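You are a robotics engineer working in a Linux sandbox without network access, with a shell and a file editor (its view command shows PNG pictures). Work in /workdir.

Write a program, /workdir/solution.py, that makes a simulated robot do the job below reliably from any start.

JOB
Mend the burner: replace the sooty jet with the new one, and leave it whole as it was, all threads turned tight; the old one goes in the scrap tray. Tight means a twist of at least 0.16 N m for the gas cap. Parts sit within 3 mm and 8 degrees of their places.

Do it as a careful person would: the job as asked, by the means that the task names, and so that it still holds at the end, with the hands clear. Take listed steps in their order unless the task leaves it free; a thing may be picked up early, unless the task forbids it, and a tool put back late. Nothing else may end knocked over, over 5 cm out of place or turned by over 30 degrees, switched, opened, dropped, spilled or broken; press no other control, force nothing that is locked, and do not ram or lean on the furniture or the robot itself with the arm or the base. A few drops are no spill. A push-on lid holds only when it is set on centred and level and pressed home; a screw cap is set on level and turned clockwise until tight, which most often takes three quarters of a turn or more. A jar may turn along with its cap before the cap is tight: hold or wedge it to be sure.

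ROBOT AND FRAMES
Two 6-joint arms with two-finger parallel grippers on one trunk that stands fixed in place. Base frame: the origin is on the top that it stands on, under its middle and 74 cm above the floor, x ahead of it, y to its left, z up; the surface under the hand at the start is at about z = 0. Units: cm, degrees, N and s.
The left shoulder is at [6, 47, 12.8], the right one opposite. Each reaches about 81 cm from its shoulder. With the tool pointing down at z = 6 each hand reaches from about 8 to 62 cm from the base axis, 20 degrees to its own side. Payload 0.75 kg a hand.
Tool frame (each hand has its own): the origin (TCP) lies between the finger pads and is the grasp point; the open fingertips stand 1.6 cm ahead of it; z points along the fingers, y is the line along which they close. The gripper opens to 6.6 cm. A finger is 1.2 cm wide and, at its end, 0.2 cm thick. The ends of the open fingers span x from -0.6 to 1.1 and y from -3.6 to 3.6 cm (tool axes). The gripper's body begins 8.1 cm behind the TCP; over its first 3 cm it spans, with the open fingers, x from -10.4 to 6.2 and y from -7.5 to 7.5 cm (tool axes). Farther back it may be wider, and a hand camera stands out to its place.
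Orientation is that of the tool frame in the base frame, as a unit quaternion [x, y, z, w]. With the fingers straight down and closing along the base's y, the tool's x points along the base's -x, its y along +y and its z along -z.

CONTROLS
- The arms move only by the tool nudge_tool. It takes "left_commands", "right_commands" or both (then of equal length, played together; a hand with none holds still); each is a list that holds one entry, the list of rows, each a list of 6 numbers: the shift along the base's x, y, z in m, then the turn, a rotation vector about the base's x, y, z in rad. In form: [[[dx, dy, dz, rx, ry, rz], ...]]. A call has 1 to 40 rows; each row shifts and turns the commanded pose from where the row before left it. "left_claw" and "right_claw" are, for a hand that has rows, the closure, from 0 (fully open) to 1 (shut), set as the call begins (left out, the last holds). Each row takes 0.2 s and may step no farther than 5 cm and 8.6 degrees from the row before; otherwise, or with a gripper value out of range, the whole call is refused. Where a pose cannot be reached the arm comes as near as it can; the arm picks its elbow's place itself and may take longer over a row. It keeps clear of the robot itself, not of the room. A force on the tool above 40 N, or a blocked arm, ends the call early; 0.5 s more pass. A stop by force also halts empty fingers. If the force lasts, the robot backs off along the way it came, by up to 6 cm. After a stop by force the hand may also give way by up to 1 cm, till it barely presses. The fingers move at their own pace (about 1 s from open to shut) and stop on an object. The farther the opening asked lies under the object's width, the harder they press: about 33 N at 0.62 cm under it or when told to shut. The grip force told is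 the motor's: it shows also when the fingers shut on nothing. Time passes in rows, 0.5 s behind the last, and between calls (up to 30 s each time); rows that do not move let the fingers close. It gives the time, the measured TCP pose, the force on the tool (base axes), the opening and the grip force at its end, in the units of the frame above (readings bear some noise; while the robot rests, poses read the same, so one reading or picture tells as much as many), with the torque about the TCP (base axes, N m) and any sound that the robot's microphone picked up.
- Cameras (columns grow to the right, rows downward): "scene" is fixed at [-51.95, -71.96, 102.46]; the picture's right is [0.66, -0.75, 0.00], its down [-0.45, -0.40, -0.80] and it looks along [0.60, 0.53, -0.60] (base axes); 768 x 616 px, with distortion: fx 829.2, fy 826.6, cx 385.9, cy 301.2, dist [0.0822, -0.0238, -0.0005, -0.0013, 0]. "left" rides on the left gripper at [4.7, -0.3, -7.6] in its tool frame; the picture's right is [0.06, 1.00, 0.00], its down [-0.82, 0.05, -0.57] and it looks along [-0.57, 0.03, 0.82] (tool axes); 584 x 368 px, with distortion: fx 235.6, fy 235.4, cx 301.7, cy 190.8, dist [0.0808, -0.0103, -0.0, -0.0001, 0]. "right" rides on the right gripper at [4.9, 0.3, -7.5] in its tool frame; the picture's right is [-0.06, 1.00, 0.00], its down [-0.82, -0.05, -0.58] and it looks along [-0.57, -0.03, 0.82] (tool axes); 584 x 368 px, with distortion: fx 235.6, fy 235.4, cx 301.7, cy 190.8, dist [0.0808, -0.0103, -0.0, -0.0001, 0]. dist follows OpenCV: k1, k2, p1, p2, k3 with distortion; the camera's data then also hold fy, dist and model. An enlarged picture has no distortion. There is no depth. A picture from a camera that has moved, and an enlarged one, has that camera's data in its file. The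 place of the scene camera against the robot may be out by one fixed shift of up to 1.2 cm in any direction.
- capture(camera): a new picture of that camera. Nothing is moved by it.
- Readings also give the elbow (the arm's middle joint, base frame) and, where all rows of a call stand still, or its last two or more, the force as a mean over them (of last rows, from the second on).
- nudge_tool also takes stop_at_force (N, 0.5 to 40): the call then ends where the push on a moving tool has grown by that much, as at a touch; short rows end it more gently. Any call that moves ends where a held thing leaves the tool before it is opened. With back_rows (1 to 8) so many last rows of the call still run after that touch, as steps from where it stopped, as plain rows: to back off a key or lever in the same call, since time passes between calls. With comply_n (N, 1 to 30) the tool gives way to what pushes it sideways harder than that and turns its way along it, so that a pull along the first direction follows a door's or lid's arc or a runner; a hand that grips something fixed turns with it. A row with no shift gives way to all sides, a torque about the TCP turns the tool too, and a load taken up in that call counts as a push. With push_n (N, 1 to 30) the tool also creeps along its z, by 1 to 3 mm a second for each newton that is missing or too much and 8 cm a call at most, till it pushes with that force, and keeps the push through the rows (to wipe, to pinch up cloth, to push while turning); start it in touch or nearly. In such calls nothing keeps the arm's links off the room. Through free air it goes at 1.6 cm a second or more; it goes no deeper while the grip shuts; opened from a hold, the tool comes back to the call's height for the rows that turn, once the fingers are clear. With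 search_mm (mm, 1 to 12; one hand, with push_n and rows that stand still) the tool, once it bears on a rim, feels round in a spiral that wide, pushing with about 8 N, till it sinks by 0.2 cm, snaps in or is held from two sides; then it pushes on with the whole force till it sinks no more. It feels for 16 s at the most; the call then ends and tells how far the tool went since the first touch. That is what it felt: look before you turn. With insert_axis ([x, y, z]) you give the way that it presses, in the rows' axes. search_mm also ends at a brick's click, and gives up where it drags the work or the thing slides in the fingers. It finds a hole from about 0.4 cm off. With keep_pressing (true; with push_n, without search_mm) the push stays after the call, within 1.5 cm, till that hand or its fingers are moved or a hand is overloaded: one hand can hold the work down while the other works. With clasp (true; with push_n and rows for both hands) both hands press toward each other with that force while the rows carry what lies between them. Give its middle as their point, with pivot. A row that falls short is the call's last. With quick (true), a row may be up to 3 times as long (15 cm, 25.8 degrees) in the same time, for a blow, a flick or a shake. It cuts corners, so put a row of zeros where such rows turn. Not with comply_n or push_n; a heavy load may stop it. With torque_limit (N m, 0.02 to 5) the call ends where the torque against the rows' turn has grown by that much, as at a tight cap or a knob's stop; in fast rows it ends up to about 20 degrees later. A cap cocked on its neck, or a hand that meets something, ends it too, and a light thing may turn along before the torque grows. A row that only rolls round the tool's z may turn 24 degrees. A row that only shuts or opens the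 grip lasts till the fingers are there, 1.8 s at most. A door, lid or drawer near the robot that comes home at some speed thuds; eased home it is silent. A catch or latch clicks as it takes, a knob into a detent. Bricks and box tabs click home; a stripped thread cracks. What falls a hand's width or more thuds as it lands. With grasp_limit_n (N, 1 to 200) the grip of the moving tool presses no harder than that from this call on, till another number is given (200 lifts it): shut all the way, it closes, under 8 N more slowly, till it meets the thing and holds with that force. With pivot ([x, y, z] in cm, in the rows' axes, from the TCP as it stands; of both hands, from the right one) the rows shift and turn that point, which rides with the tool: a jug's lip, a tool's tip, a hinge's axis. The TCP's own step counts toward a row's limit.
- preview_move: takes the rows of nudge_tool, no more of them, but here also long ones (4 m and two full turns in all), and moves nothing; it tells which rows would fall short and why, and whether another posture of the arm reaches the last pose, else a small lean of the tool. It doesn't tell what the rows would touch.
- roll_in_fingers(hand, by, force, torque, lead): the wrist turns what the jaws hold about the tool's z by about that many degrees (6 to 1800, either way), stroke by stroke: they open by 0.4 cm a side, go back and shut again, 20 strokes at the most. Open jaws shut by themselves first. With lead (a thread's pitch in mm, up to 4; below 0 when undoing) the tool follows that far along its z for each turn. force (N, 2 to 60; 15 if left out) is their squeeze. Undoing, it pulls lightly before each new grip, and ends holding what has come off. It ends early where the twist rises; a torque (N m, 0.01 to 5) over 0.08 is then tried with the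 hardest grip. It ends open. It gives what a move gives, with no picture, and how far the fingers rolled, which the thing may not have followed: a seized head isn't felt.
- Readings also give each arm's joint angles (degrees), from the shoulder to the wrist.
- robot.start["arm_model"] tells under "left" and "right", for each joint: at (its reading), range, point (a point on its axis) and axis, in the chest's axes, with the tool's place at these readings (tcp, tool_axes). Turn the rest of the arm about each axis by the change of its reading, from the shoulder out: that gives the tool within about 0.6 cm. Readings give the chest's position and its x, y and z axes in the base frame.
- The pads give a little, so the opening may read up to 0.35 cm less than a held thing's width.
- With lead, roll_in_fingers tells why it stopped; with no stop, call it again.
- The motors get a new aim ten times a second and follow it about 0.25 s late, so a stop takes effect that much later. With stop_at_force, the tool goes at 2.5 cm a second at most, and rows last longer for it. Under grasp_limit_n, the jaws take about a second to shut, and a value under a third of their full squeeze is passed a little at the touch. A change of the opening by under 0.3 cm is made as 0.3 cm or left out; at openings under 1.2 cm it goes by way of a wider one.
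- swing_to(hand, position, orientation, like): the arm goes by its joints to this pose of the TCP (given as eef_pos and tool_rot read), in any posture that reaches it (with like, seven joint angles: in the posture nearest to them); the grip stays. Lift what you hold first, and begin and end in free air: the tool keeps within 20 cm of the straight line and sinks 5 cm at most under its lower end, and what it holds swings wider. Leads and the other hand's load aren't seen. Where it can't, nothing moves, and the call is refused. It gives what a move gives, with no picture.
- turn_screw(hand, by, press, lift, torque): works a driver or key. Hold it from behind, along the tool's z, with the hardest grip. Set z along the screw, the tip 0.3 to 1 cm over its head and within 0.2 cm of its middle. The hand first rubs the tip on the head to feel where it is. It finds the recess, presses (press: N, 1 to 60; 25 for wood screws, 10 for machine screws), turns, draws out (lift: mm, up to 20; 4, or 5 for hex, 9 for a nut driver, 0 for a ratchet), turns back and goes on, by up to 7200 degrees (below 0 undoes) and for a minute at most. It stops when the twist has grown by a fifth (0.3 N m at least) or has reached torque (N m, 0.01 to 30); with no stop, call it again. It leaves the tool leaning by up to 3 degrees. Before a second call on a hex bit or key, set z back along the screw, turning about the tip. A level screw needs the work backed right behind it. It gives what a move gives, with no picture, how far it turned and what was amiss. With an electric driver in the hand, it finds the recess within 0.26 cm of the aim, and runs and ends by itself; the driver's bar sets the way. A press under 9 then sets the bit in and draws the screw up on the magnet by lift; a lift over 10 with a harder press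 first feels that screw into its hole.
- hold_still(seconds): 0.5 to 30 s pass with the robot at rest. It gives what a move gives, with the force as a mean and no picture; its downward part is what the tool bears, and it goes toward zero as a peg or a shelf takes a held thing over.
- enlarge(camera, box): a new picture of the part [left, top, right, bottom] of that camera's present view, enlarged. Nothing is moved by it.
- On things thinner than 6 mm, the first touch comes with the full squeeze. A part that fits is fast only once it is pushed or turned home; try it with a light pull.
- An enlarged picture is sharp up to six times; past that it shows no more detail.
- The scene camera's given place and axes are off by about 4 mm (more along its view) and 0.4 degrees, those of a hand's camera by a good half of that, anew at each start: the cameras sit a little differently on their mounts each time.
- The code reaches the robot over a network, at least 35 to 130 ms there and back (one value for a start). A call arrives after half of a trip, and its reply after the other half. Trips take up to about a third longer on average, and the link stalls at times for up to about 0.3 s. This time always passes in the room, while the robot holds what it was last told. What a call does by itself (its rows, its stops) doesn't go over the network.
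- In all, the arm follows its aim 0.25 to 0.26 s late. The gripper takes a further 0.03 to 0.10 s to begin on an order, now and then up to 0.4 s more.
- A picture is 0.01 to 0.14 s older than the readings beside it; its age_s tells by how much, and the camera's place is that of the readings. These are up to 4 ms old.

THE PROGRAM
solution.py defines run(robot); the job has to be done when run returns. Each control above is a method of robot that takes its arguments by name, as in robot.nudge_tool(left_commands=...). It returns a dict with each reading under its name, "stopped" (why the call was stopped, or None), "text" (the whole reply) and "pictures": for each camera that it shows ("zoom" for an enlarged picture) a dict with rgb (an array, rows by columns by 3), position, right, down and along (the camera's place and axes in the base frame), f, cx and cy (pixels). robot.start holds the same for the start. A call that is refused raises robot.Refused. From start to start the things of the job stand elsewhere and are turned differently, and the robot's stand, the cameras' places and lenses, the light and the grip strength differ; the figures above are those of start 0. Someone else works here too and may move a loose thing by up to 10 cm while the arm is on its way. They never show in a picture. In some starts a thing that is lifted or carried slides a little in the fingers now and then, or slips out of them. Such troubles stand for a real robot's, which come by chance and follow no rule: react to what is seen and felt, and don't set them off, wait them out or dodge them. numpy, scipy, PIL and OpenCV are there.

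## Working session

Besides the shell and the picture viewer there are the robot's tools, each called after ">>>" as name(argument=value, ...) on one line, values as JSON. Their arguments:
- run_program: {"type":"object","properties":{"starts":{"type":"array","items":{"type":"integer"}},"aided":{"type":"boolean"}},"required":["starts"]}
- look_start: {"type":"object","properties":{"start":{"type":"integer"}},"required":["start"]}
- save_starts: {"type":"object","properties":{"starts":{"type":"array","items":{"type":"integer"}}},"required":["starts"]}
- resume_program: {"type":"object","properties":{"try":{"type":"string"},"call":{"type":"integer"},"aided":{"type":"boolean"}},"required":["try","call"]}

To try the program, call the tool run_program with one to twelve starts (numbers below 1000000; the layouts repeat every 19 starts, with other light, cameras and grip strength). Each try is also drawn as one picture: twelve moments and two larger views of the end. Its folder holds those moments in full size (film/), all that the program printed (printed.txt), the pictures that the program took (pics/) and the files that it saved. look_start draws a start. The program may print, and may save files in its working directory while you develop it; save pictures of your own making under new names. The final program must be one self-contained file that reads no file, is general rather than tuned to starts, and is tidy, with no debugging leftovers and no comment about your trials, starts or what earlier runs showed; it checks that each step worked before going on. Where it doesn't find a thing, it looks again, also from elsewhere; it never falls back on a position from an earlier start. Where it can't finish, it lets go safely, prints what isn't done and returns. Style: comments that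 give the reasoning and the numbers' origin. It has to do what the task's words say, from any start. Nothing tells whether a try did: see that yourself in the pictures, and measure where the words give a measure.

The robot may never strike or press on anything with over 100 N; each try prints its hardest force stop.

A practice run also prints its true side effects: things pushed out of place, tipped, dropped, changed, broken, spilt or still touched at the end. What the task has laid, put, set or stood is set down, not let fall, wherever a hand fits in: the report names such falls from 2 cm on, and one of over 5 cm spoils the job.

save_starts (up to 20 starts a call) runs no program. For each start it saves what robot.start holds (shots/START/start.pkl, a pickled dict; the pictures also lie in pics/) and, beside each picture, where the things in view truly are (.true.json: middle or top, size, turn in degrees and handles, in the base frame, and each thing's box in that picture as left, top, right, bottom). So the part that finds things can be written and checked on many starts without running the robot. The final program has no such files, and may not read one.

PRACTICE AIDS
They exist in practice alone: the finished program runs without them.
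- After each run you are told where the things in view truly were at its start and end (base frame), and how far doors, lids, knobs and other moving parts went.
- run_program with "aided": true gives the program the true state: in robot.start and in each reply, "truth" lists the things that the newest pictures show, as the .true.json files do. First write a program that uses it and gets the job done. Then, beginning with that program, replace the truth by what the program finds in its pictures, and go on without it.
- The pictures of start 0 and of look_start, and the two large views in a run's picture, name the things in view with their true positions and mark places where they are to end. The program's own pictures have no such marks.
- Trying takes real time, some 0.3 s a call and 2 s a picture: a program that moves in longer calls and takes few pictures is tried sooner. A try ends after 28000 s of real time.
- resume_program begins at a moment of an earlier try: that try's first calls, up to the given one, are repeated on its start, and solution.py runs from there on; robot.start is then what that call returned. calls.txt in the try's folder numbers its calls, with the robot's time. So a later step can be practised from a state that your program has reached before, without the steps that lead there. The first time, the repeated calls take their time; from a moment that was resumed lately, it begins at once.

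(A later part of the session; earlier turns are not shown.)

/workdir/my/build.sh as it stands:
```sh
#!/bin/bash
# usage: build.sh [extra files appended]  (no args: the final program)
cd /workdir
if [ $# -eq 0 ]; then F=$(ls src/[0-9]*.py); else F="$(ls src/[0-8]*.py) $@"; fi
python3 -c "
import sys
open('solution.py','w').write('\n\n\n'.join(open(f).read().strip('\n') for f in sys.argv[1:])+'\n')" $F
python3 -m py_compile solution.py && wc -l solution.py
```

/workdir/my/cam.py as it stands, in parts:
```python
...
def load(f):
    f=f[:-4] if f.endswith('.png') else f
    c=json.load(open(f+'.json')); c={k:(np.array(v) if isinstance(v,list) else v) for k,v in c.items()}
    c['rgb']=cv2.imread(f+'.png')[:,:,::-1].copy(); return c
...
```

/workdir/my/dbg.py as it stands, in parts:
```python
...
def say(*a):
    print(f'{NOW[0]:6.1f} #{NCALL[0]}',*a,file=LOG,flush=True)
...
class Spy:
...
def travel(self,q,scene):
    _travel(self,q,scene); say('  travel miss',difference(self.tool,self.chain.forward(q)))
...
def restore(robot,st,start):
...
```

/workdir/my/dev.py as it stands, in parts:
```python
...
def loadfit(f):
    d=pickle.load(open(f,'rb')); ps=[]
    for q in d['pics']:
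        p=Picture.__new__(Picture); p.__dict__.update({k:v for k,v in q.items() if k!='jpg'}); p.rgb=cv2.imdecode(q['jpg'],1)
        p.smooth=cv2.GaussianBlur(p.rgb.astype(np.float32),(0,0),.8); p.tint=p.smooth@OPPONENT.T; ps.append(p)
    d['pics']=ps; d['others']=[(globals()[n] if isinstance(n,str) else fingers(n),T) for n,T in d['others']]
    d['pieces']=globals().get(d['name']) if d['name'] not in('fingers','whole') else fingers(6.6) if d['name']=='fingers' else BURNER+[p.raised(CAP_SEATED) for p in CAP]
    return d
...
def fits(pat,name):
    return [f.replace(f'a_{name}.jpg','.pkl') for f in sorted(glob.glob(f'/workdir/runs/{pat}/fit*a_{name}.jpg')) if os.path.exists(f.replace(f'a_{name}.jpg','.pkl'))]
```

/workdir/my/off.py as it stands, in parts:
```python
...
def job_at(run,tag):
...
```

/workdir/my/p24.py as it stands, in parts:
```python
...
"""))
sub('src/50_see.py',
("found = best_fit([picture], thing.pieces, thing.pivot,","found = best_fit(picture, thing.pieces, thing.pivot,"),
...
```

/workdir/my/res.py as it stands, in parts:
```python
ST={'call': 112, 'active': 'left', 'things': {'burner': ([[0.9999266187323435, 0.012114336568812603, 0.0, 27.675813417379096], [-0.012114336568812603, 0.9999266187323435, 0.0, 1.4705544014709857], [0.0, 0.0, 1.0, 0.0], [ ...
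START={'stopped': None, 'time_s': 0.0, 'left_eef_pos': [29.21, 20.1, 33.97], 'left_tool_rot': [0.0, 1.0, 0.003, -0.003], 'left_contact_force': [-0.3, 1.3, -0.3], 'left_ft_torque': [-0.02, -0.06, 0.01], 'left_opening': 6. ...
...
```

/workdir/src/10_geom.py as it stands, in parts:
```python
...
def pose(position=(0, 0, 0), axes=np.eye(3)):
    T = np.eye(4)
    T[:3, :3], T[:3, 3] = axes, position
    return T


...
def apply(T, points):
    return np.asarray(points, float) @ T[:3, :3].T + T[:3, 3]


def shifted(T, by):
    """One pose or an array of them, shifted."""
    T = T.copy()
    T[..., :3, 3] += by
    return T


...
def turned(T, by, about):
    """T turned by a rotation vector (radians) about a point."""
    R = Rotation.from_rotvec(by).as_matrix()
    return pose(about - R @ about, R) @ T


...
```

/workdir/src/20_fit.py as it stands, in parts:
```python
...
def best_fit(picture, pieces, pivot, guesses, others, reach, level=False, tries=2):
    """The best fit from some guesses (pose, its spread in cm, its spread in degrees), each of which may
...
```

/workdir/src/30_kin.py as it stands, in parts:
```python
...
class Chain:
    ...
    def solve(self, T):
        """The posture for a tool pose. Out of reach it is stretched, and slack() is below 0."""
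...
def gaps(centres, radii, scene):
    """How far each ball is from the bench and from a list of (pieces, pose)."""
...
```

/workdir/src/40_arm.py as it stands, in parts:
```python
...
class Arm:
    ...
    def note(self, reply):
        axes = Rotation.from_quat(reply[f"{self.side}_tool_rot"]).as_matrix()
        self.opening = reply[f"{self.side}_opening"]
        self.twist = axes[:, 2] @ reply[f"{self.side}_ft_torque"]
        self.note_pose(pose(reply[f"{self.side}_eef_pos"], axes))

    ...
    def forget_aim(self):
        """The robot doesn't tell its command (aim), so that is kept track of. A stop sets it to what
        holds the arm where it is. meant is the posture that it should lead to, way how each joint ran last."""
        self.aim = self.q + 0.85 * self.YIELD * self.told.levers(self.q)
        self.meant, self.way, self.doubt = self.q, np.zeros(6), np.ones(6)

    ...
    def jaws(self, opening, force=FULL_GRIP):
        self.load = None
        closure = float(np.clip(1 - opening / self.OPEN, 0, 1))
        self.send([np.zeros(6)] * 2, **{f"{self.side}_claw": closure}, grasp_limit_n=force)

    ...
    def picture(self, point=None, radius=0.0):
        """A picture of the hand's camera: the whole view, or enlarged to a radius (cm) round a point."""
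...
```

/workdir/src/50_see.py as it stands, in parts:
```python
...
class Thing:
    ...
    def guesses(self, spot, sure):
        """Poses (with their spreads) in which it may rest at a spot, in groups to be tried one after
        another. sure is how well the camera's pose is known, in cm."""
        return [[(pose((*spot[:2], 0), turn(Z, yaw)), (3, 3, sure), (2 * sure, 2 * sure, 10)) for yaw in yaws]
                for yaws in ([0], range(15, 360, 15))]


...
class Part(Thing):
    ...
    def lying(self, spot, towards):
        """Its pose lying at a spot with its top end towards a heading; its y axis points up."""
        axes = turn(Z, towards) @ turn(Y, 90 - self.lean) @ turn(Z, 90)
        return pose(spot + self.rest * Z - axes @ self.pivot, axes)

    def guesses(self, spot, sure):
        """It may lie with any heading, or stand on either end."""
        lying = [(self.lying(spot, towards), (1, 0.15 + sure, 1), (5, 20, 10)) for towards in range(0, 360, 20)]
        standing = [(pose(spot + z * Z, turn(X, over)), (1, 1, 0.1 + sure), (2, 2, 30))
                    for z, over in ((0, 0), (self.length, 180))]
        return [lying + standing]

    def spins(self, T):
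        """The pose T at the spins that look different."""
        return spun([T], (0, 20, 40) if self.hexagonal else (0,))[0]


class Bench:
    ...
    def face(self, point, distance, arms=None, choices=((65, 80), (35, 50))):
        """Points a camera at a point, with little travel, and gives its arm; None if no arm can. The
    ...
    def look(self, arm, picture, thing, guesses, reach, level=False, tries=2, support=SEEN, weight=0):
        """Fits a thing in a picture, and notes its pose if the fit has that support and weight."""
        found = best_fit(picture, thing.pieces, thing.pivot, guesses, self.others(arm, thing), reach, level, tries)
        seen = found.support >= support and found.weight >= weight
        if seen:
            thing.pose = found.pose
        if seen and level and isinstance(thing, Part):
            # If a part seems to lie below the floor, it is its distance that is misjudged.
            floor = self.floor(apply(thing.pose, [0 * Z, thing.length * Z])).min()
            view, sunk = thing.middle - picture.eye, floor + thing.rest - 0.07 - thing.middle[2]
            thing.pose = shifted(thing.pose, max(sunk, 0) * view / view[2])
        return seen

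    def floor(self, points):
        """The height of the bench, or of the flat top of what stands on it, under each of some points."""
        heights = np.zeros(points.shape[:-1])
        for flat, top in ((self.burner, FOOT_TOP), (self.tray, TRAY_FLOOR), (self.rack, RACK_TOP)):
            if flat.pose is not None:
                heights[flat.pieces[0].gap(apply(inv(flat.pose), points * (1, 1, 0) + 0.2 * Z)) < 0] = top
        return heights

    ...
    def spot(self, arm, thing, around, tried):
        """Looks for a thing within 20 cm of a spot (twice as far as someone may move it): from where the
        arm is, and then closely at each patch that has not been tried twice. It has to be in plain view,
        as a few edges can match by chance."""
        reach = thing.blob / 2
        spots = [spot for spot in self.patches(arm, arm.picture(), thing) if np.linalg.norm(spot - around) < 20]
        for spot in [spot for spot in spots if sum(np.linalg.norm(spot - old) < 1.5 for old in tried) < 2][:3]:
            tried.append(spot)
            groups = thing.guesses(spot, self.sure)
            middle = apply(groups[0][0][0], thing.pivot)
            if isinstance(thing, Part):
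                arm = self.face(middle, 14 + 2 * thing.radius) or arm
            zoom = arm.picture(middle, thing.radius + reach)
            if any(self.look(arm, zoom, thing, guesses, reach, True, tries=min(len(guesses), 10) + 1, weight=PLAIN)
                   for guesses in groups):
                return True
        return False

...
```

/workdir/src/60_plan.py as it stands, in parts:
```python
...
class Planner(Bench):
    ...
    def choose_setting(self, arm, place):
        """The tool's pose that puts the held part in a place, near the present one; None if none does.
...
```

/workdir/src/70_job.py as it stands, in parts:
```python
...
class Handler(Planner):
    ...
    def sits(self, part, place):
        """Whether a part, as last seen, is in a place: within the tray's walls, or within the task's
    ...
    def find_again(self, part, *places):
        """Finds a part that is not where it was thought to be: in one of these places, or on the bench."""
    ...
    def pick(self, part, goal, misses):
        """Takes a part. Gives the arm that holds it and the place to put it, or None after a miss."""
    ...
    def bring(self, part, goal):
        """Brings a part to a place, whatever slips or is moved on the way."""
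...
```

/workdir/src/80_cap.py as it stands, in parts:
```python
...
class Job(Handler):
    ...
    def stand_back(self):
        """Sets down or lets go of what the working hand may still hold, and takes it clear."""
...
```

```bash
cd /workdir; sed -n '/^class Outline/,$p' src/20_fit.py; grep -n "def gaps" -A22 src/30_kin.py; grep -n "def gap" -A8 src/20_fit.py
```

```text
class Outline:
    """The points of a thing's edges that should show in a picture, each with its step in colour
    for the thing in the light and in shade."""

    def __init__(self, picture, pieces, T, others=(), spacing=5.0):
        self.picture = picture
        eye = apply(inv(T), picture.eye)
        points, along = map(np.vstack, zip(*(
            piece.edges(eye, spacing * np.linalg.norm(piece.middle - eye) / picture.f[0])
            for piece in pieces if piece.outline)))
        keep = picture.shows(apply(T, points))
        self.points, self.along = points[keep], along[keep]
        pixels, normals = self.place(T)
        rays = picture.rays(np.vstack([pixels - 1.5 * normals, pixels + 1.5 * normals]))
        depth, material = (a.reshape(2, -1) for a in cast([(pieces, T), *others], picture.eye, rays))
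        # An edge shows if neither side is covered by something nearer, one side is its own surface,
        # and the step between them stands out of a picture's grain.
        own = picture.depth(apply(T, self.points))
        tints = TINTS[material]
        dimmed = tints * np.where(depth == depth.min(0), SHADE, 1)[..., None]
        steps = np.stack([tints[1] - tints[0], dimmed[1] - dimmed[0]], 1)
        keep = np.abs(depth.min(0) - own) < 0.25 + 12 * own / picture.f[0]
        keep &= np.linalg.norm(steps[:, 0], axis=1) > 11
        if pieces[0].material != FINGER:    # next to a finger a part lies in deep shade
            keep &= (material != FINGER).all(0)
        self.points, self.along, self.steps = self.points[keep], self.along[keep], unit(steps[keep])

    def rise(self, changes):
        """How much of each point's changes in tint goes the expected way."""
        return (changes @ self.steps.swapaxes(1, 2)).max(-1)

    def place(self, T):
        """The pixels of the points, and the outline's normals there."""
        pixels = self.picture.project(apply(T, self.points))
        d = unit(self.picture.project(apply(T, self.points + 0.01 * self.along)) - pixels)
        return pixels, np.c_[-d[:, 1], d[:, 0]]

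    def strength(self, pixels, normals, offsets):
        """For each point and offset along its normal: the expected colour step, as a share of the
        brightness there."""
        sideways = np.c_[normals[:, 1], -normals[:, 0]][:, None]
        line = pixels[:, None] + normals[:, None] * np.r_[offsets[0] - 1, offsets, offsets[-1] + 1][:, None]
        tint = sum(self.picture.tint_at(line + k * sideways) for k in (-1.5, 0, 1.5)) / 3
        return self.rise(tint[:, 2:] - tint[:, :-2]) / (tint[..., 0].mean(1, keepdims=True) + 8)

    def match(self, T, reach):
        """The nearest good edge within reach (pixels) of each point: its pixel, normal and worth.
        A step of 4 % of the brightness may be grain; one of 18 % is surely an edge."""
        pixels, normals = self.place(T)
        offsets = np.arange(-reach - 1, reach + 2.0)
        s = self.strength(pixels, normals, offsets)
        peaks = np.where((s[:, 1:-1] >= s[:, :-2]) & (s[:, 1:-1] > s[:, 2:]), s[:, 1:-1], 0)
        best = 1 + np.argmax(peaks * np.exp(-0.5 * (offsets[1:-1] / reach) ** 2), 1)
        before, top, after = (s[np.arange(len(s)), best + k] for k in (-1, 0, 1))
        fine = np.clip(0.5 * (before - after) / np.minimum(before - 2 * top + after, -1e-6), -0.5, 0.5)
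        worth = np.clip((peaks[np.arange(len(s)), best - 1] - 0.04) / 0.14, 0, 1)
        return pixels + (offsets[best] + fine)[:, None] * normals, normals, worth


class Fit:
    """A fitted pose, and the share of the expected outline that was found where that pose puts it.
    Of two poses that both fit, the one that explains more edges has more weight."""

    def __init__(self, T, support=0.0, points=0):
        self.pose, self.support, self.weight = T, support, points * (support - 0.5)


def fit(picture, pieces, T, pivot, prior, others, reaches):
    """Refines the pose T of a thing, seeking its edges within each of some reaches (pixels) in turn.
    prior(T) gives what else is known of the pose, as misfits in standard deviations; pivot is the
    thing's point to turn about."""
    for reach in reaches:
        outline = Outline(picture, pieces, T, others)
        if len(outline.points) <= 15:       # too few to settle six unknowns
            return Fit(T)
        pixels, normals, worth = outline.match(T, reach)

        def misfit(T):
            return ((picture.project(apply(T, outline.points)) - pixels) * normals).sum(1)

        def moved(x):
            return shifted(turned(T, x[3:], apply(T, pivot)), x[:3])

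        # Gauss-Newton steps, in which points that miss by more than a shrinking scale count less and less.
        for scale in np.array([1.0, 0.7, 0.5, 0.35]) * reach:
            r, p = misfit(T), prior(T)
            probes = [moved(1e-4 * e) for e in np.eye(6)]
            J = np.array([misfit(q) - r for q in probes]).T / 1e-4
            Jp = np.array([prior(q) - p for q in probes]).T / 1e-4
            # Neighbouring points err together, so each counts as if it were good to 2 pixels.
            w = worth / (1 + (r / scale) ** 2) ** 2 / 4
            T = moved(-np.linalg.solve(J.T * w @ J + Jp.T @ Jp + 1e-6 * np.eye(6), J.T @ (w * r) + Jp.T @ p))
    return Fit(T, np.mean(np.minimum(2 * worth, 1) * (np.abs(misfit(T)) < 1.5)), len(worth))


def near(T0, pivot, cm, degrees):
    """A prior that keeps a thing near T0; cm and degrees may be given for each of its own axes."""
    back = inv(T0)

    def prior(T):
        return np.r_[(apply(back @ T, pivot) - pivot) / cm, np.degrees(rotvec(back @ T)) / degrees]
    return prior


def slide(picture, pieces, T, pivot, cm, others=(), level=False):
    """Slides a thing's whole outline over the picture, by up to cm, and gives the two poses at which
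    it lies best on the picture's edges, with their scores. With level the thing keeps its height."""
    outline = Outline(picture, pieces, T, others, spacing=8.0)
    if len(outline.points) < 10:
        return []
    pixels, normals = outline.place(T)
    middle = apply(T, pivot)
    stride = max(1, round(cm * picture.f[0] / picture.depth(middle) / 14))
    steps = np.arange(-14, 15) * stride
    at = pixels[:, None] + np.stack(np.meshgrid(steps, steps), -1).reshape(1, -1, 2)
    ahead, behind = (picture.tint_at(at + k * (1 + stride) * normals[:, None]) for k in (1, -1))
    rise = outline.rise(ahead - behind) / ((ahead + behind)[..., 0] / 2 + 8)
    score = np.clip(rise, -0.2, 0.6).mean(0).reshape(len(steps), -1).astype(np.float32)
    rows, columns = np.nonzero(score >= cv2.dilate(score, np.ones((5, 5))))
    found = []
    for k in np.argsort(-score[rows, columns])[:2]:
        ray = picture.rays(picture.project(middle) + steps[[columns[k], rows[k]]])
        depth = (middle[2] - picture.eye[2]) / min(ray[2], -0.1) if level else picture.depth(middle)
        found.append((score[rows[k], columns[k]], shifted(T, picture.eye + depth * ray - middle)))
    return found


def best_fit(picture, pieces, pivot, guesses, others, reach, level=False, tries=2):
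    """The best fit from some guesses (pose, its spread in cm, its spread in degrees), each of which may
    be off by reach (cm)."""
    guesses = [(T0, near(T0, pivot, *spread)) for T0, *spread in guesses]
    slid = [(score, T, prior) for T0, prior in guesses
            for score, T in slide(picture, pieces, T0, pivot, reach, others, level)]
    starts = [start[1:] for start in sorted(slid, key=lambda start: -start[0])[:tries]]
    fits = []
    # Sliding and a long reach may both catch on a parallel edge nearby, so a second round does with less.
    for starts, reaches in ((starts, (12, 8, 6, 4, 3, 3)), (starts[:2] + guesses[:1], (6, 4, 3, 3))):
        fits += [fit(picture, pieces, T, pivot, prior, others, reaches) for T, prior in starts]
        best = max(fits, key=lambda found: found.weight, default=Fit(guesses[0][0]))
        if best.support > 0.8:
            break
    return best


98:def gaps(centres, radii, scene):
99-    """How far each ball is from the bench and from a list of (pieces, pose)."""
100-    gap = centres[..., 2].copy()
101-    for pieces, T in scene:
102-        local = apply(inv(T), centres)
103-        for piece in pieces:
104-            np.minimum(gap, piece.gap(local), out=gap)
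105-    return gap - radii
106-
107-
108-def difference(T, T0):
109-    """The shift (cm) and turn (degrees) that lead from T0 to T."""
110-    return np.r_[T[:3, 3] - T0[:3, 3], np.degrees(rotvec(T[:3, :3] @ T0[:3, :3].T))]
111-
112-
113-def between(T0, T, share):
114-    d = share * difference(T, T0)
115-    return shifted(turned(T0, np.radians(d[3:]), T0[:3, 3]), d[:3])
116-
117-
118-def paced(poses, cm, degrees):
119-    """Poses along a finely sampled path, one a row, no farther apart than cm and degrees, with a
120-    soft start and end."""
51:    def gap(self, points):
52-        """How far points are from it, taking it at its widest; below 0 inside."""
53-        out = np.hypot(points[..., 0] - self.at[0], points[..., 1] - self.at[1]) - max(self.r0, self.r1)
54-        up = np.maximum(self.z0 - points[..., 2], points[..., 2] - self.z1)
55-        return np.hypot(np.maximum(out, 0), np.maximum(up, 0)) + np.minimum(np.maximum(out, up), 0)
56-
57-    def edges(self, eye, step):
58-        """Points on its two rims and on its two side outlines, with the directions of these lines."""
59-        points, along = [], []
--
92:    def gap(self, points):
93-        """How far points are from it at least; below 0 inside."""
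94-        return (points @ self.planes[:, :3].T + self.planes[:, 3]).max(-1)
95-
96-    def edges(self, eye, step):
97-        points, along = [], []
98-        for i, j in self.lines:
99-            d = self.corners[j] - self.corners[i]
100-            n = max(1, int(np.linalg.norm(d) / step + 0.5))
```

```bash
cd /workdir; python3 - <<'E'
import cv2,numpy as np,glob
ims=[]
for n in (37,38,43,64,76,80,81,62):
    f=glob.glob(f'runs/041_start513/fit{n:03d}a_*.jpg')[0]; im=cv2.imread(f); ims.append(cv2.resize(im,(584,368)))
cv2.imwrite('my/m513.png',np.vstack([np.hstack(ims[i:i+2]) for i in range(0,8,2)]))
E
ls my/*.py | tr '\n' ' '
```

```text
my/ba.py my/base0.py my/cam.py my/dbg.py my/dev.py my/e1.py my/e10.py my/e2.py my/e3.py my/e4.py my/e5.py my/e6.py my/e7.py my/e8.py my/e9.py my/mkresume.py my/model0.py my/mont.py my/mv.py my/off.py my/p1.py my/p10.py my/p11.py my/p12.py my/p13.py my/p14.py my/p15.py my/p16.py my/p17.py my/p18.py my/p19.py my/p2.py my/p20.py my/p21.py my/p22.py my/p23.py my/p24.py my/p3.py my/p4.py my/p5.py my/p6.py my/p7.py my/pat.py my/res.py my/slips.py my/sub.py my/sum.py my/t1.py my/t10.py my/t11.py my/t12.py my/t2.py my/t20.py my/t21.py my/t22.py my/t23.py my/t24.py my/t25.py my/t26.py my/t27.py my/t28.py my/t29.py my/t3.py my/t30.py my/t31.py my/t32.py my/t33.py my/t34.py my/t35.py my/t4.py my/t40.py my/t41.py my/t42.py my/t43.py my/t44.py my/t45.py my/t46.py my/t47.py my/t48.py my/t49.py my/t5.py my/t50.py my/t51.py my/t52.py my/t53.py my/t6.py my/t7.py my/t8.py my/t9.py my/tile.py 
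```

View /workdir/my/m513.png

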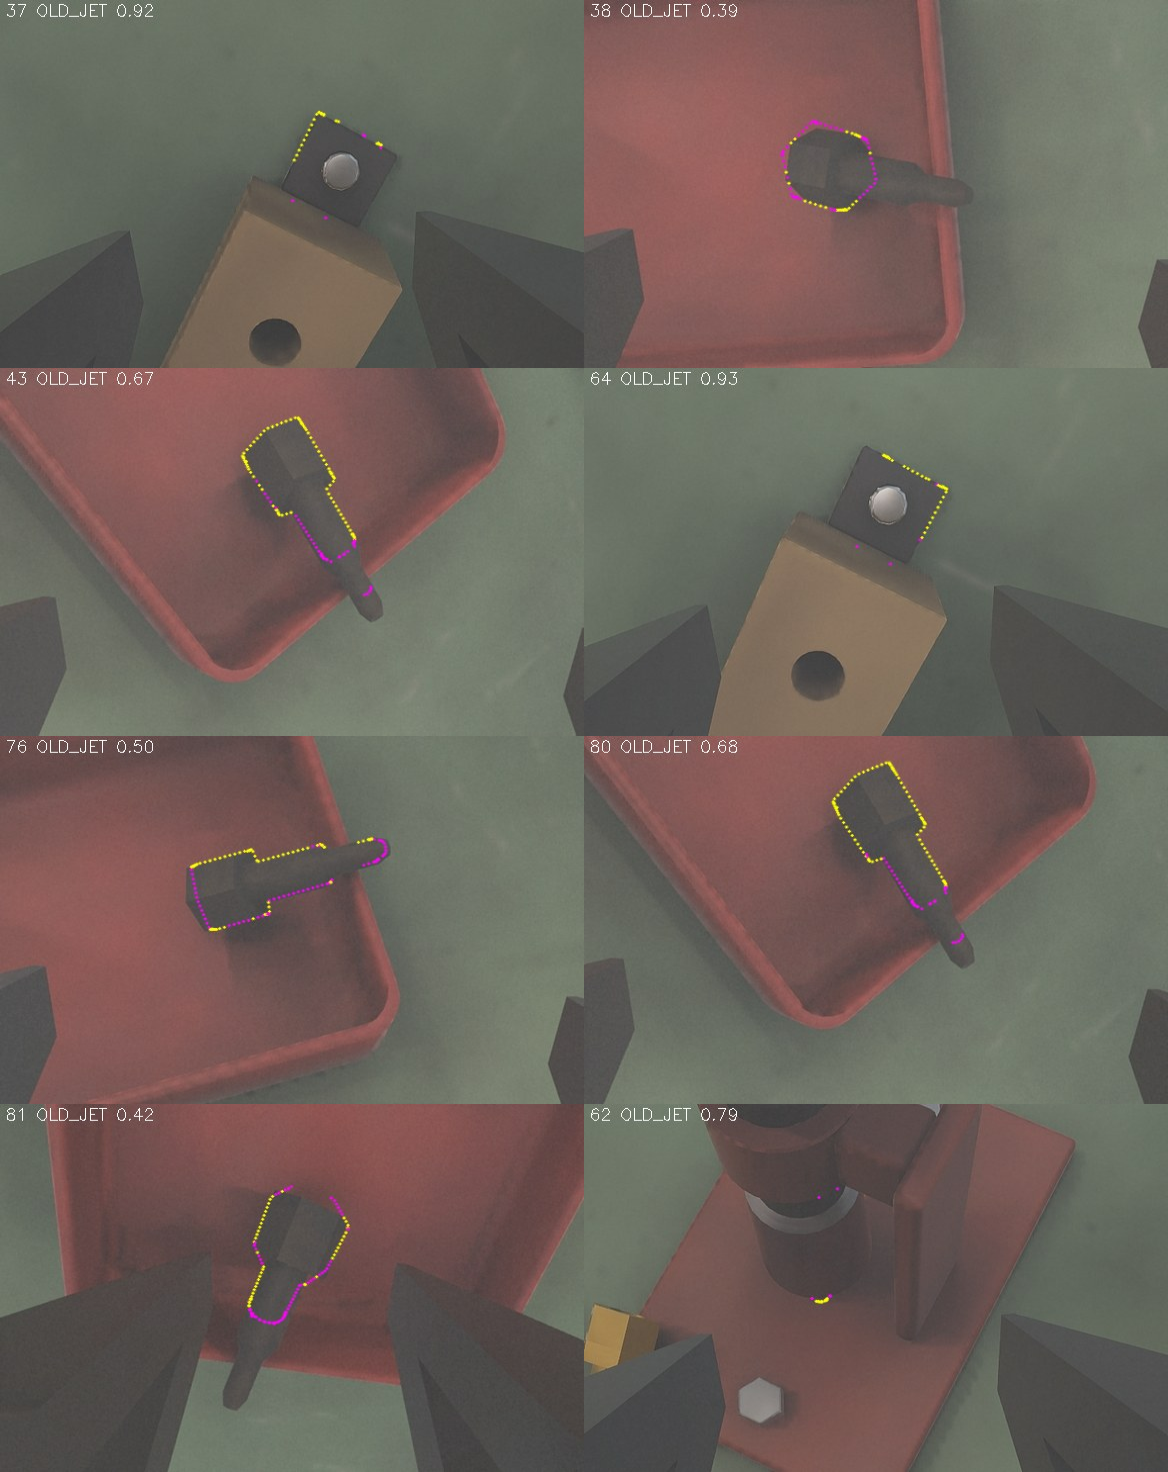

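```bash
cd /workdir; cat my/t53.py | head -40; cat my/off.py | head -50; cat my/mkresume.py
```

```text
from off import *
rng=np.random.default_rng(1)
def rest_poses(job,part,host,n):
    out=[]; axis=np.linspace(0,1,8)
    pts=np.vstack([p.edges(100*X,.3)[0] for p in part.pieces])
    while len(out)<n:
        xy=host.pose[:2,3]+rng.uniform(-1,1,2)*((6,7) if host is job.burner else (5,11))
        z=job.floor(np.array([[*xy,0.]]))[0]
        if z>1: continue
        T=part.lying(np.array([*xy,z]),rng.uniform(0,360)); P=apply(inv(host.pose)@T,pts)
        g=min(p.gap(P).min() for p in host.pieces[int(host is job.burner):])
        g0=host.pieces[0].gap(P).min()
        if 0<g<.25 and g0>-.06 or (host is job.burner and z==0 and 0<g0<.2 and rng.random()<.15): out.append(T)
    return out
def least(job,part,shift):
    poses=spun([respun(part.pose,Z)],ALL_ROUND)[0]; best=np.inf
    for bite,spread,cost in GRIPS:
        for arm in job.arms:
            for axes in ATTITUDES:
                if shift and endwise(axes): continue
                h=backed(hold_for(part,axes,bite),shift)
                best=min(best,job.rate(arm,part,poses,h,spread,0).min()+cost)
        if best<8: break
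    return best
job=job_at('034_start63','take_cap_off')
for name,host,shifts in (('filter',job.burner,(-.6,.5)),('filter',job.rack,(-.6,.5)),('new_jet',job.burner,(-1.9,.5)),('new_jet',job.rack,(-1.9,.5))):
    part=getattr(job,name); keep=part.pose; part.place=None; rows=[]
    for T in rest_poses(job,part,host,24):
        part.pose=T; c=least(job,part,0)
        rows.append([c]+[least(job,part,s) if c>10 else c for s in shifts])
    part.pose=keep; a=np.array(rows)
    print(name,host.name,'none',np.isinf(a[:,0]).sum(),'loose',((a[:,0]>10)&np.isfinite(a[:,0])).sum(),*[r.round().tolist() for r in a if r[0]>10],flush=True)
from dev import *
import dev
class Fake:
    Refused=RuntimeError
def job_at(run,tag):
    start=eval(open(f'/workdir/runs/{run}/snap_start.txt').read()); st=eval(open(f'/workdir/runs/{run}/snap_{tag}.txt').read())
    for k,p in start['pictures'].items(): p['rgb']=np.zeros((368,584,3),np.uint8)
    r=Fake(); r.start=start; job=Job(r); job.sure=.15
    for t in job.things:
        T,p=st['things'][t.name]; t.pose=None if T is None else np.array(T); t.place=p and getattr(job,p)
    for a,d in zip(job.arms,st['arms']):
        for k,v in d.items(): setattr(a,k,np.array(v) if isinstance(v,list) else v)
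        a.load=None; a.chain.set_errors(a.errors)
        if a.side==st['active']: job.active=a
    return job
def carry(job,part,goal):
    arm,T,op,place=job.choose_grasp(part,goal,0); arm.hold=inv(T)@part.pose; arm.load=part; arm.opening=part.width-.1
    depth=part.place.depth if part.place else 0
    arm.q=arm.meant=arm.chain.solve(shifted(T,(depth+3)*Z)); part.pose=arm.tool@arm.hold
    S=job.choose_setting(arm,place); q=arm.chain.solve(shifted(S,(place.depth+2.5)*Z))
    return arm,q
"""usage: mkresume.py runs/NNN_startS TAG  -> my/res.py with ST and START; prints the call number"""
import sys,pickle,numpy as np,json,glob
run,tag=sys.argv[1:3]
s=int(run.rstrip('/').split('start')[-1])
st=open(f'{run}/snap_{tag}.txt').read()
try: start=eval(open(f'{run}/snap_start.txt').read())
except FileNotFoundError:
    d=pickle.load(open(f'shots/{s}/start.pkl','rb'))
    L=lambda v:{k:L(x) for k,x in v.items() if k not in('rgb','truth','text')} if isinstance(v,dict) else np.asarray(v).tolist()
    start=L(d)
open('my/res.py','w').write(f"ST={st}\nSTART={start!r}\nfor _p in START['pictures'].values(): _p['rgb']=np.zeros((368,584,3),np.uint8)\n")
print('call',eval(st)['call'])
```

```bash
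cd /workdir; cat my/dev.py; python3 - <<'E'
p='src/50_see.py'; s=open(p).read()
old='''    def spins(self, T):'''
new='''    def leaning(self, spot):
        """Guesses in which it stands on the edge of its top end, with its other end up on the tray's wall."""
        poses = [self.lying(spot + 1.4 * Z, towards) for towards in range(0, 360, 20)]
        return [(turned(T, np.radians(45) * T[:3, 0], apply(T, self.pivot)), (1, 0.5, 1), (15, 20, 10)) for T in poses]

    def spins(self, T):'''
assert old in s; s=s.replace(old,new)
old=s[s.index("        seen = found.support >= support and found.weight >= weight"):s.index("    def floor(self, points):")]
new='''        T = found.pose
        if found.support < support or found.weight < weight:
            return False
        if level and isinstance(thing, Part):
            # If a part seems to lie below the floor, it is its distance that is misjudged.
            axis = apply(T, np.linspace(0, thing.length, 5)[:, None] * Z)
            view, sunk = axis[2] - picture.eye, self.floor(axis[[0, -1]]).min() + thing.rest - 0.07 - axis[2, 2]
            shift = max(sunk, 0) * view / view[2]
            # If it seems to run through the burner or the rack, it is their edges that have been found.
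            solids = [(fixed.pieces, fixed.pose) for fixed in (self.burner, self.rack) if fixed.pose is not None]
            if gaps(axis + shift + 0.3 * Z, 0, solids).min() < -0.3:
                return False
            T = shifted(T, shift)
        thing.pose = T
        return True

'''
s=s.replace(old,new)
old='''                arm = self.face(middle, 14 + 2 * thing.radius) or arm
'''
new=old+'''                if self.tray.pose is not None and np.linalg.norm(spot - self.tray.middle) < self.tray.radius:
                    groups.append(thing.leaning(spot))
'''
assert old in s; s=s.replace(old,new)
open(p,'w').write(s)
E
my/build.sh
```

```text
import json,glob,sys,os,pickle,time
sys.path.insert(0,'/workdir/my')
from tile import tile
for _f in sorted(glob.glob('/workdir/src/[0-8]*.py')): exec(compile(open(_f).read(),_f,'exec'))
np.set_printoptions(precision=3,suppress=True,linewidth=200)
def loadpic(f):
    f=f[:-4] if f.endswith('.png') else f
    if not os.path.exists(f+'.json'):
        a,b=f.split("/"); f=(glob.glob(f"/workdir/runs/{a}/pics/{b}*.json") or glob.glob(f"/workdir/runs/{a}*/pics/{b}*.json"))[0][:-5]
    c=json.load(open(f+'.json')); c['rgb']=cv2.imread(f+'.png')[:,:,::-1].copy(); return Picture(c)
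def overlay(p,scene,k=2,text='',only=None):
    im=cv2.resize(p.rgb[:,:,::-1],None,fx=k,fy=k,interpolation=cv2.INTER_CUBIC)
    im=(255*(im/255.)**.75).astype(np.uint8)
    for i,(pieces,T) in enumerate(scene[:only]):
        if not any(q.outline for q in pieces): continue
        o=Outline(p,pieces,T,scene[:i]+scene[i+1:])
        if not len(o.points): continue
        px,n=o.place(T); m,_,w=o.match(T,3)
        for a,b,c in zip(px,m,w):
            ok=c>.3 and np.linalg.norm(a-b)<1.5
            cv2.circle(im,tuple(((a+.5)*k*16-8).astype(int)),int(16*max(1,k*.7)),(0,255,255) if ok else (255,0,255),-1,cv2.LINE_AA,4)
    cv2.putText(im,text,(5,14*k),0,.45*k,(255,255,255),k)
    return im
def truths(s):
    d={}
    for f in glob.glob(f'/workdir/shots/{s}/pics/*.true.json'):
        j=json.load(open(f))
        for t in (j if isinstance(j,list) else j.get('things',j.get('truth',[]))):
            if 'centre' in t: d[t['name']]=t
    return d
def loadcal(run,n,side,tag='survey'):
    """a picture of a run with the camera's pose as calibrated at that snap"""
    p=loadpic(f'{run}/{picno(run,n):03d}'); st=eval(open(f'/workdir/runs/{run}/snap_{tag}.txt').read()); a=st['arms'][side=='right']
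    s=pickle.load(open(f"/workdir/shots/{int(run.split('start')[1])%19}/start.pkl",'rb'))
    told,ch=(Chain(s['arm_model'][side],np.array(s['chest position'])) for _ in range(2)); ch.set_errors(np.array(a['errors']))
    tool=ch.forward(told.solve(p.camera@inv(np.array(a['told_mount'])))); p.camera=tool@np.array(a['mount'])
    return p,tool,st
def picno(run,call):
    calls=[int(l.split()[0]) for l in open(f'/workdir/runs/{run}/calls.txt') if l.split()[-1] in('capture','enlarge')]
    files=sorted(int(os.path.basename(f)[:3]) for f in glob.glob(f'/workdir/runs/{run}/pics/*.png') if not os.path.basename(f).startswith('000'))
    assert len(calls)==len(files),(len(calls),len(files))
    return files[calls.index(call)]
def loadfit(f):
    d=pickle.load(open(f,'rb')); ps=[]
    for q in d['pics']:
        p=Picture.__new__(Picture); p.__dict__.update({k:v for k,v in q.items() if k!='jpg'}); p.rgb=cv2.imdecode(q['jpg'],1)
        p.smooth=cv2.GaussianBlur(p.rgb.astype(np.float32),(0,0),.8); p.tint=p.smooth@OPPONENT.T; ps.append(p)
    d['pics']=ps; d['others']=[(globals()[n] if isinstance(n,str) else fingers(n),T) for n,T in d['others']]
    d['pieces']=globals().get(d['name']) if d['name'] not in('fingers','whole') else fingers(6.6) if d['name']=='fingers' else BURNER+[p.raised(CAP_SEATED) for p in CAP]
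    return d
def refit(d,pieces=None,others=None):
    return best_fit(d['pics'][0],pieces or d['pieces'],d['pivot'],d['guesses'],d['others'] if others is None else others,d['reach'],*d['a'],**d['k'])
def fits(pat,name):
    return [f.replace(f'a_{name}.jpg','.pkl') for f in sorted(glob.glob(f'/workdir/runs/{pat}/fit*a_{name}.jpg')) if os.path.exists(f.replace(f'a_{name}.jpg','.pkl'))]
1782 solution.py
```

```bash
cd /workdir; export OMP_NUM_THREADS=1; python3 - <<'E'
p='src/50_see.py'; s=open(p).read()
old=s[s.index("            axis = apply(T, np.linspace(0, thing.length, 5)"):s.index("        thing.pose = T\n        return True")]
new='''            axis = np.linspace(0, thing.length, 5)[:, None] * Z
            points = apply(T, axis)
            view, sunk = points[2] - picture.eye, self.floor(points[[0, -1]]).min() + thing.rest - 0.07 - points[2, 2]
            T = shifted(T, max(sunk, 0) * view / view[2])
            # If it seems to run through the burner or the rack, it is their edges that have been found.
            solids = [(fixed.pieces, fixed.pose) for fixed in (self.burner, self.rack) if fixed.pose is not None]
            if gaps(apply(T, axis), 0, solids).min() < -0.4:
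                return False
'''
s=s.replace(old,new); open(p,'w').write(s)
E
cat > my/t60.py <<'E'
from off import *
job=job_at('041_start513','take_filter_out'); jet=job.old_jet; ims=[]
for n in (38,43,53,56,76,80,90,103,39,44,52,57,58,59):
    d=loadfit(f'/workdir/runs/041_start513/fit{n:03d}.pkl'); T0=d['guesses'][0][0]; spot=apply(T0,jet.pivot)-jet.rest*Z
    g=jet.leaning(spot); t=time.time()
    f=best_fit(d['pics'][0],jet.pieces,jet.pivot,g,d['others'],d['reach'],True,11)
    print(n,f'{d["support"]:.2f} -> {f.support:.2f} w {f.weight:.0f}',apply(f.pose,jet.pivot),f.pose[:3,2],'guess z',g[0][0][:3,2],f'{time.time()-t:.1f}')
# which accepted level fits would the new check reject?
n=0
for name,part in (('OLD_JET',job.old_jet),('NEW_JET',job.new_jet),('CAP',job.cap),('FILTER',job.filter)):
    for f in fits('0[34]*',name):
        d=pickle.load(open(f,'rb'))
        if not d['a'] or not d['a'][0] or d['support']<.5: continue
        n+=1
        solids=[(globals()[k],T) for k,T in d['others'] if k in('BURNER','RACK')]
        g=gaps(apply(d['pose'],np.linspace(0,part.length,5)[:,None]*Z),0,solids).min()
        if g<-.15: print(f.split('runs/')[1],name,f'sup {d["support"]:.2f} gap {g:.2f}',apply(d['pose'],part.pivot),d['pose'][:3,2])
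print(n)
E
cd my; timeout 560 python3 t60.py
```

```text
Traceback (most recent call last):
  File "/workdir/my/t60.py", line 2, in <module>
    job=job_at('041_start513','take_filter_out'); jet=job.old_jet; ims=[]
  File "/workdir/my/off.py", line 6, in job_at
    start=eval(open(f'/workdir/runs/{run}/snap_start.txt').read()); st=eval(open(f'/workdir/runs/{run}/snap_{tag}.txt').read())
               ~~~~^^^^^^^^^^^^^^^^^^^^^^^^^^^^^^^^^^^^^^^
FileNotFoundError: [Errno 2] No such file or directory: '/workdir/runs/041_start513/snap_start.txt'
```

```bash
cd /workdir; export OMP_NUM_THREADS=1; cp runs/040_start513/snap_start.txt runs/041_start513/; cd my; timeout 560 python3 t60.py
```

```text
38 0.39 -> 0.92 w 63 [27.94  42.898  2.471] [-0.246 -0.811 -0.53 ] guess z [ 0.805 -0.    -0.593] 1.0
43 0.67 -> 0.95 w 69 [28.066 42.734  2.393] [-0.255 -0.803 -0.539] guess z [ 0.805 -0.    -0.593] 1.0
53 0.42 -> 0.97 w 71 [28.005 42.862  2.492] [-0.248 -0.81  -0.531] guess z [ 0.805 -0.    -0.593] 1.0
56 0.37 -> 0.95 w 70 [28.078 42.928  2.437] [-0.251 -0.813 -0.526] guess z [ 0.805 -0.    -0.593] 1.0
76 0.50 -> 0.90 w 62 [28.075 42.768  2.389] [-0.256 -0.807 -0.532] guess z [ 0.805 -0.    -0.593] 1.0
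80 0.68 -> 0.73 w 36 [28.084 42.605  2.436] [-0.299 -0.708 -0.64 ] guess z [ 0.805 -0.    -0.593] 1.0
90 0.46 -> 0.94 w 65 [27.949 42.889  2.453] [-0.246 -0.812 -0.53 ] guess z [ 0.805 -0.    -0.593] 0.9
103 0.48 -> 0.98 w 71 [27.973 42.862  2.506] [-0.248 -0.81  -0.531] guess z [ 0.805 -0.    -0.593] 0.9
39 0.53 -> 0.40 w -8 [31.671 32.704  2.045] [-0.129 -0.657 -0.743] guess z [ 0.805 -0.    -0.593] 1.0
44 0.44 -> 0.37 w -12 [29.381 31.902  1.334] [-0.794  0.199 -0.575] guess z [ 0.805 -0.    -0.593] 1.1
52 0.46 -> 0.22 w -26 [30.617 30.917  1.443] [-0.54  -0.448 -0.712] guess z [ 0.805 -0.    -0.593] 1.0
57 0.36 -> 0.38 w -14 [32.382 37.058  1.84 ] [-0.443  0.616 -0.652] guess z [ 0.805 -0.    -0.593] 1.0
58 0.33 -> 0.46 w -4 [32.521 34.149  1.915] [-0.404  0.569 -0.716] guess z [ 0.805 -0.    -0.593] 1.0
59 0.48 -> 0.95 w 71 [28.083 42.918  2.453] [-0.252 -0.811 -0.528] guess z [ 0.805 -0.    -0.593] 0.9
041_start513/fit037.pkl OLD_JET sup 0.92 gap -0.67 [ 26.536 -23.867   0.542] [-0.005  1.    -0.012]
041_start513/fit064.pkl OLD_JET sup 0.93 gap -0.72 [ 27.033 -23.92    0.58 ] [ 0.007  1.    -0.015]
041_start513/fit066.pkl OLD_JET sup 0.99 gap -0.57 [ 27.008 -24.077   0.578] [0.014 0.996 0.089]
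041_start513/fit068.pkl OLD_JET sup 0.98 gap -0.51 [ 26.61  -24.195   0.567] [-0.002  0.979  0.203]
041_start513/fit070.pkl OLD_JET sup 0.89 gap -0.58 [ 26.577 -24.008   0.593] [-0.008  0.996  0.092]
041_start513/fit075.pkl OLD_JET sup 0.51 gap -0.93 [ 26.684 -38.744   0.634] [-0.474  0.868  0.148]
041_start513/fit085.pkl OLD_JET sup 0.63 gap -0.49 [ 27.398 -38.296   0.553] [ 0.075 -0.987  0.139]
379
```

```bash
cd /workdir; export OMP_NUM_THREADS=1; sed -i 's/groups.append(thing.leaning(spot))/groups[0] += thing.leaning(spot)/; s/solids).min() < -0.4:/solids).min() < -0.3:/' src/50_see.py; cat > my/t61.py <<'E'
from off import *
job=job_at('041_start513','take_filter_out'); jet=job.old_jet; ims=[]
for n in (38,43,53,56,76,80,90,103,59):
    d=loadfit(f'/workdir/runs/041_start513/fit{n:03d}.pkl'); T0=d['guesses'][0][0]; spot=apply(T0,jet.pivot)-jet.rest*Z
    g=jet.guesses(spot,.15)[0]+jet.leaning(spot); t=time.time()
    f=best_fit(d['pics'][0],jet.pieces,jet.pivot,g,d['others'],d['reach'],True,11)
    print(n,f'{d["support"]:.2f} -> {f.support:.2f} w {f.weight:.0f}',apply(f.pose,jet.pivot),f.pose[:3,2],f'{time.time()-t:.1f}')
# flat jets in or at the tray must stay flat
for f in fits('0[234]*','OLD_JET'):
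    d=pickle.load(open(f,'rb'))
    if len(d['guesses'])<20 or d['support']<.7 or '041_start513' in f: continue
    tray=[T for k,T in d['others'] if k=='TRAY']
    if not tray or np.linalg.norm(tray[0][:2,3]-d['pose'][:2,3])>10: continue
    d=loadfit(f); spot=apply(d['guesses'][0][0],jet.pivot)-jet.rest*Z
    r=best_fit(d['pics'][0],jet.pieces,jet.pivot,jet.guesses(spot,.15)[0]+jet.leaning(spot),d['others'],d['reach'],True,11)
    print(f[14:],f'{d["support"]:.2f} -> {r.support:.2f}',d['pose'][:3,2],r.pose[:3,2])
E
cd my; timeout 560 python3 t61.py; cat e10.py; grep -n "SNAP" ../runs/041_start513/log.txt; sed -n 120,130p ../runs/041_start513/calls.txt
```

```text
38 0.39 -> 0.92 w 63 [27.94  42.898  2.471] [-0.246 -0.811 -0.53 ] 1.1
43 0.67 -> 0.96 w 69 [28.062 42.739  2.382] [-0.253 -0.806 -0.535] 1.0
53 0.42 -> 0.97 w 71 [28.005 42.862  2.492] [-0.248 -0.81  -0.531] 1.1
56 0.37 -> 0.95 w 70 [28.078 42.928  2.437] [-0.251 -0.813 -0.526] 1.1
76 0.50 -> 0.90 w 62 [28.075 42.768  2.389] [-0.256 -0.807 -0.532] 1.1
80 0.68 -> 0.68 w 21 [27.393 43.009  0.979] [ 0.106 -0.969  0.222] 1.2
90 0.46 -> 0.94 w 65 [27.949 42.889  2.453] [-0.246 -0.812 -0.53 ] 1.1
103 0.48 -> 0.97 w 70 [27.971 42.86   2.493] [-0.248 -0.81  -0.531] 1.2
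59 0.48 -> 0.68 w 27 [28.146 42.627  2.59 ] [-0.314 -0.679 -0.664] 1.4
040_start512/fit033.pkl 1.00 -> 0.76 [0.004 0.949 0.316] [0.002 0.948 0.319]
041_start504/fit034.pkl 0.95 -> 0.95 [-0.9    0.409  0.149] [-0.9    0.409  0.149]
041_start512/fit031.pkl 0.97 -> 0.97 [-0.904 -0.398  0.156] [-0.904 -0.398  0.156]
041_start518/fit037.pkl 0.96 -> 0.96 [-0.092  0.983  0.156] [-0.092  0.983  0.156]

def run(robot):
    now=robot.start
    job=restore(Spy(robot),ST,START)
    for a in job.arms: a.note(now); a.forget_aim()
    job.active=job.arms[1]
    for part, place in ((job.old_jet, job.neck), (job.filter, job.old_head)): part.place, part.pose = place, place.poses[0, 0]
    job.filter.pose=shifted(job.filter.pose,(2,-3,4))
    try:
        job.find_again(job.filter); job.bring(job.filter,job.shelf); print('ok')
    except Exception: print(traceback.format_exc()[-300:])
72:  86.5 #49 SNAP survey
135: 198.5 #93 SNAP bring_gascap
136: 198.5 #93 SNAP take_cap_off
173: 240.1 #113 SNAP bring_gasfilter
174: 240.1 #113 SNAP take_filter_out
120 256.1 s nudge_tool
121 258.8 s nudge_tool
122 261.4 s nudge_tool
123 269.4 s nudge_tool
124 270.6 s nudge_tool
125 272.0 s nudge_tool
126 273.1 s hold_still
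127 273.9 s nudge_tool
128 274.0 s capture
129 277.9 s nudge_tool
130 280.2 s nudge_tool
```

```bash
cd /workdir; python3 my/mkresume.py runs/041_start513 take_filter_out; cat > my/e11.py <<'E'

def run(robot):
    now=robot.start
    job=restore(Spy(robot),ST,START)
    for a in job.arms: a.note(now); a.forget_aim()
    job.active=job.arms[0]; jet=job.old_jet
    jet.pose=shifted(job.scrap.poses[0,0],6.5*Z)
    try:
        job.find_again(jet,job.neck,job.scrap); print(jet.middle, job.sits(jet,job.scrap))
        job.bring(jet,job.scrap); print('ok',jet.middle)
        # further drops close to the walls
        rng=np.random.default_rng(3)
        for i in range(5):
            arm,place=job.pick(jet,job.scrap,0) or job.pick(jet,job.scrap,1)
            T=job.choose_setting(arm,job.scrap); a=rng.uniform(0,6.3); off=np.array([5.0*np.cos(a),3.8*np.sin(a),0])
            off=job.tray.pose[:3,:3]@off[[1,0,2]]
            job.travel(arm,arm.chain.solve(shifted(T,off+4.5*Z))); arm.jaws(arm.opening+1.5); say('DROP',i)
            job.find_again(jet,job.scrap); print(i,jet.middle,jet.pose[:3,2],job.sits(jet,job.scrap))
            if not job.sits(jet,job.scrap): job.bring(jet,job.scrap); print('  ok',jet.middle)
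        job.stand_back()
    except Exception: print(traceback.format_exc()[-400:])
E
my/build.sh my/dbg.py my/res.py my/e11.py
```

```text
call 113
1876 solution.py
```

>>> resume_program(try="runs/041_start513", call=127)

```text
start 513: the program ran to its end; ended at 615 s after 200 calls; force stops 0; side effects: none; picture: runs/042_start513/film.png
truly, at the start (base frame, cm): new jet middle [24.2, -4.5, 1.0], turned 98.0 degrees; gas cap middle [27.0, 2.0, 15.8], turned -90.0 degrees; scrap tray top [27.0, 38.0, 0.4], turned -90.0 degrees; leaflet middle [52.1, 1.7, 13.3], turned -92.0 degrees; scrap tray middle [27.0, 38.0, 1.4], turned -90.0 degrees
truly, at the end (base frame, cm): new jet middle [24.2, -4.5, 1.0], turned 98.0 degrees; gas filter middle [27.1, -36.1, 4.8], turned 107.0 degrees; gas cap middle [9.9, 18.1, 3.1], turned -179.0 degrees; sooty jet middle [28.9, 41.9, 1.0], turned 96.0 degrees; scrap tray top [26.7, 38.1, 0.4], turned -90.0 degrees; scrap tray middle [26.7, 38.1, 1.4], turned -90.0 degrees
truly, parts that move: ball valve lever turns from 90 (shut) to 0 (open) degrees: 0 at the start, 0 to 0 on the way, 0 at the end
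[27.92 42.89  2.47] False
ok [27.28 37.84  1.05]
0 [23.56 38.69  2.97] [ 0.05  0.   -1.  ] False
  ok [27.01 37.7   1.07]
1 [24.51 40.49  1.03] [ 0.73 -0.67  0.15] True
2 [23.69 39.22  2.49] [ 0.79  0.36 -0.51] False
  ok [27.07 37.8   1.02]
3 [25.04 33.85  1.06] [-0.69  0.7   0.18] True
4 [29.24 41.68  1.  ] [-0.97 -0.17  0.15] True
```

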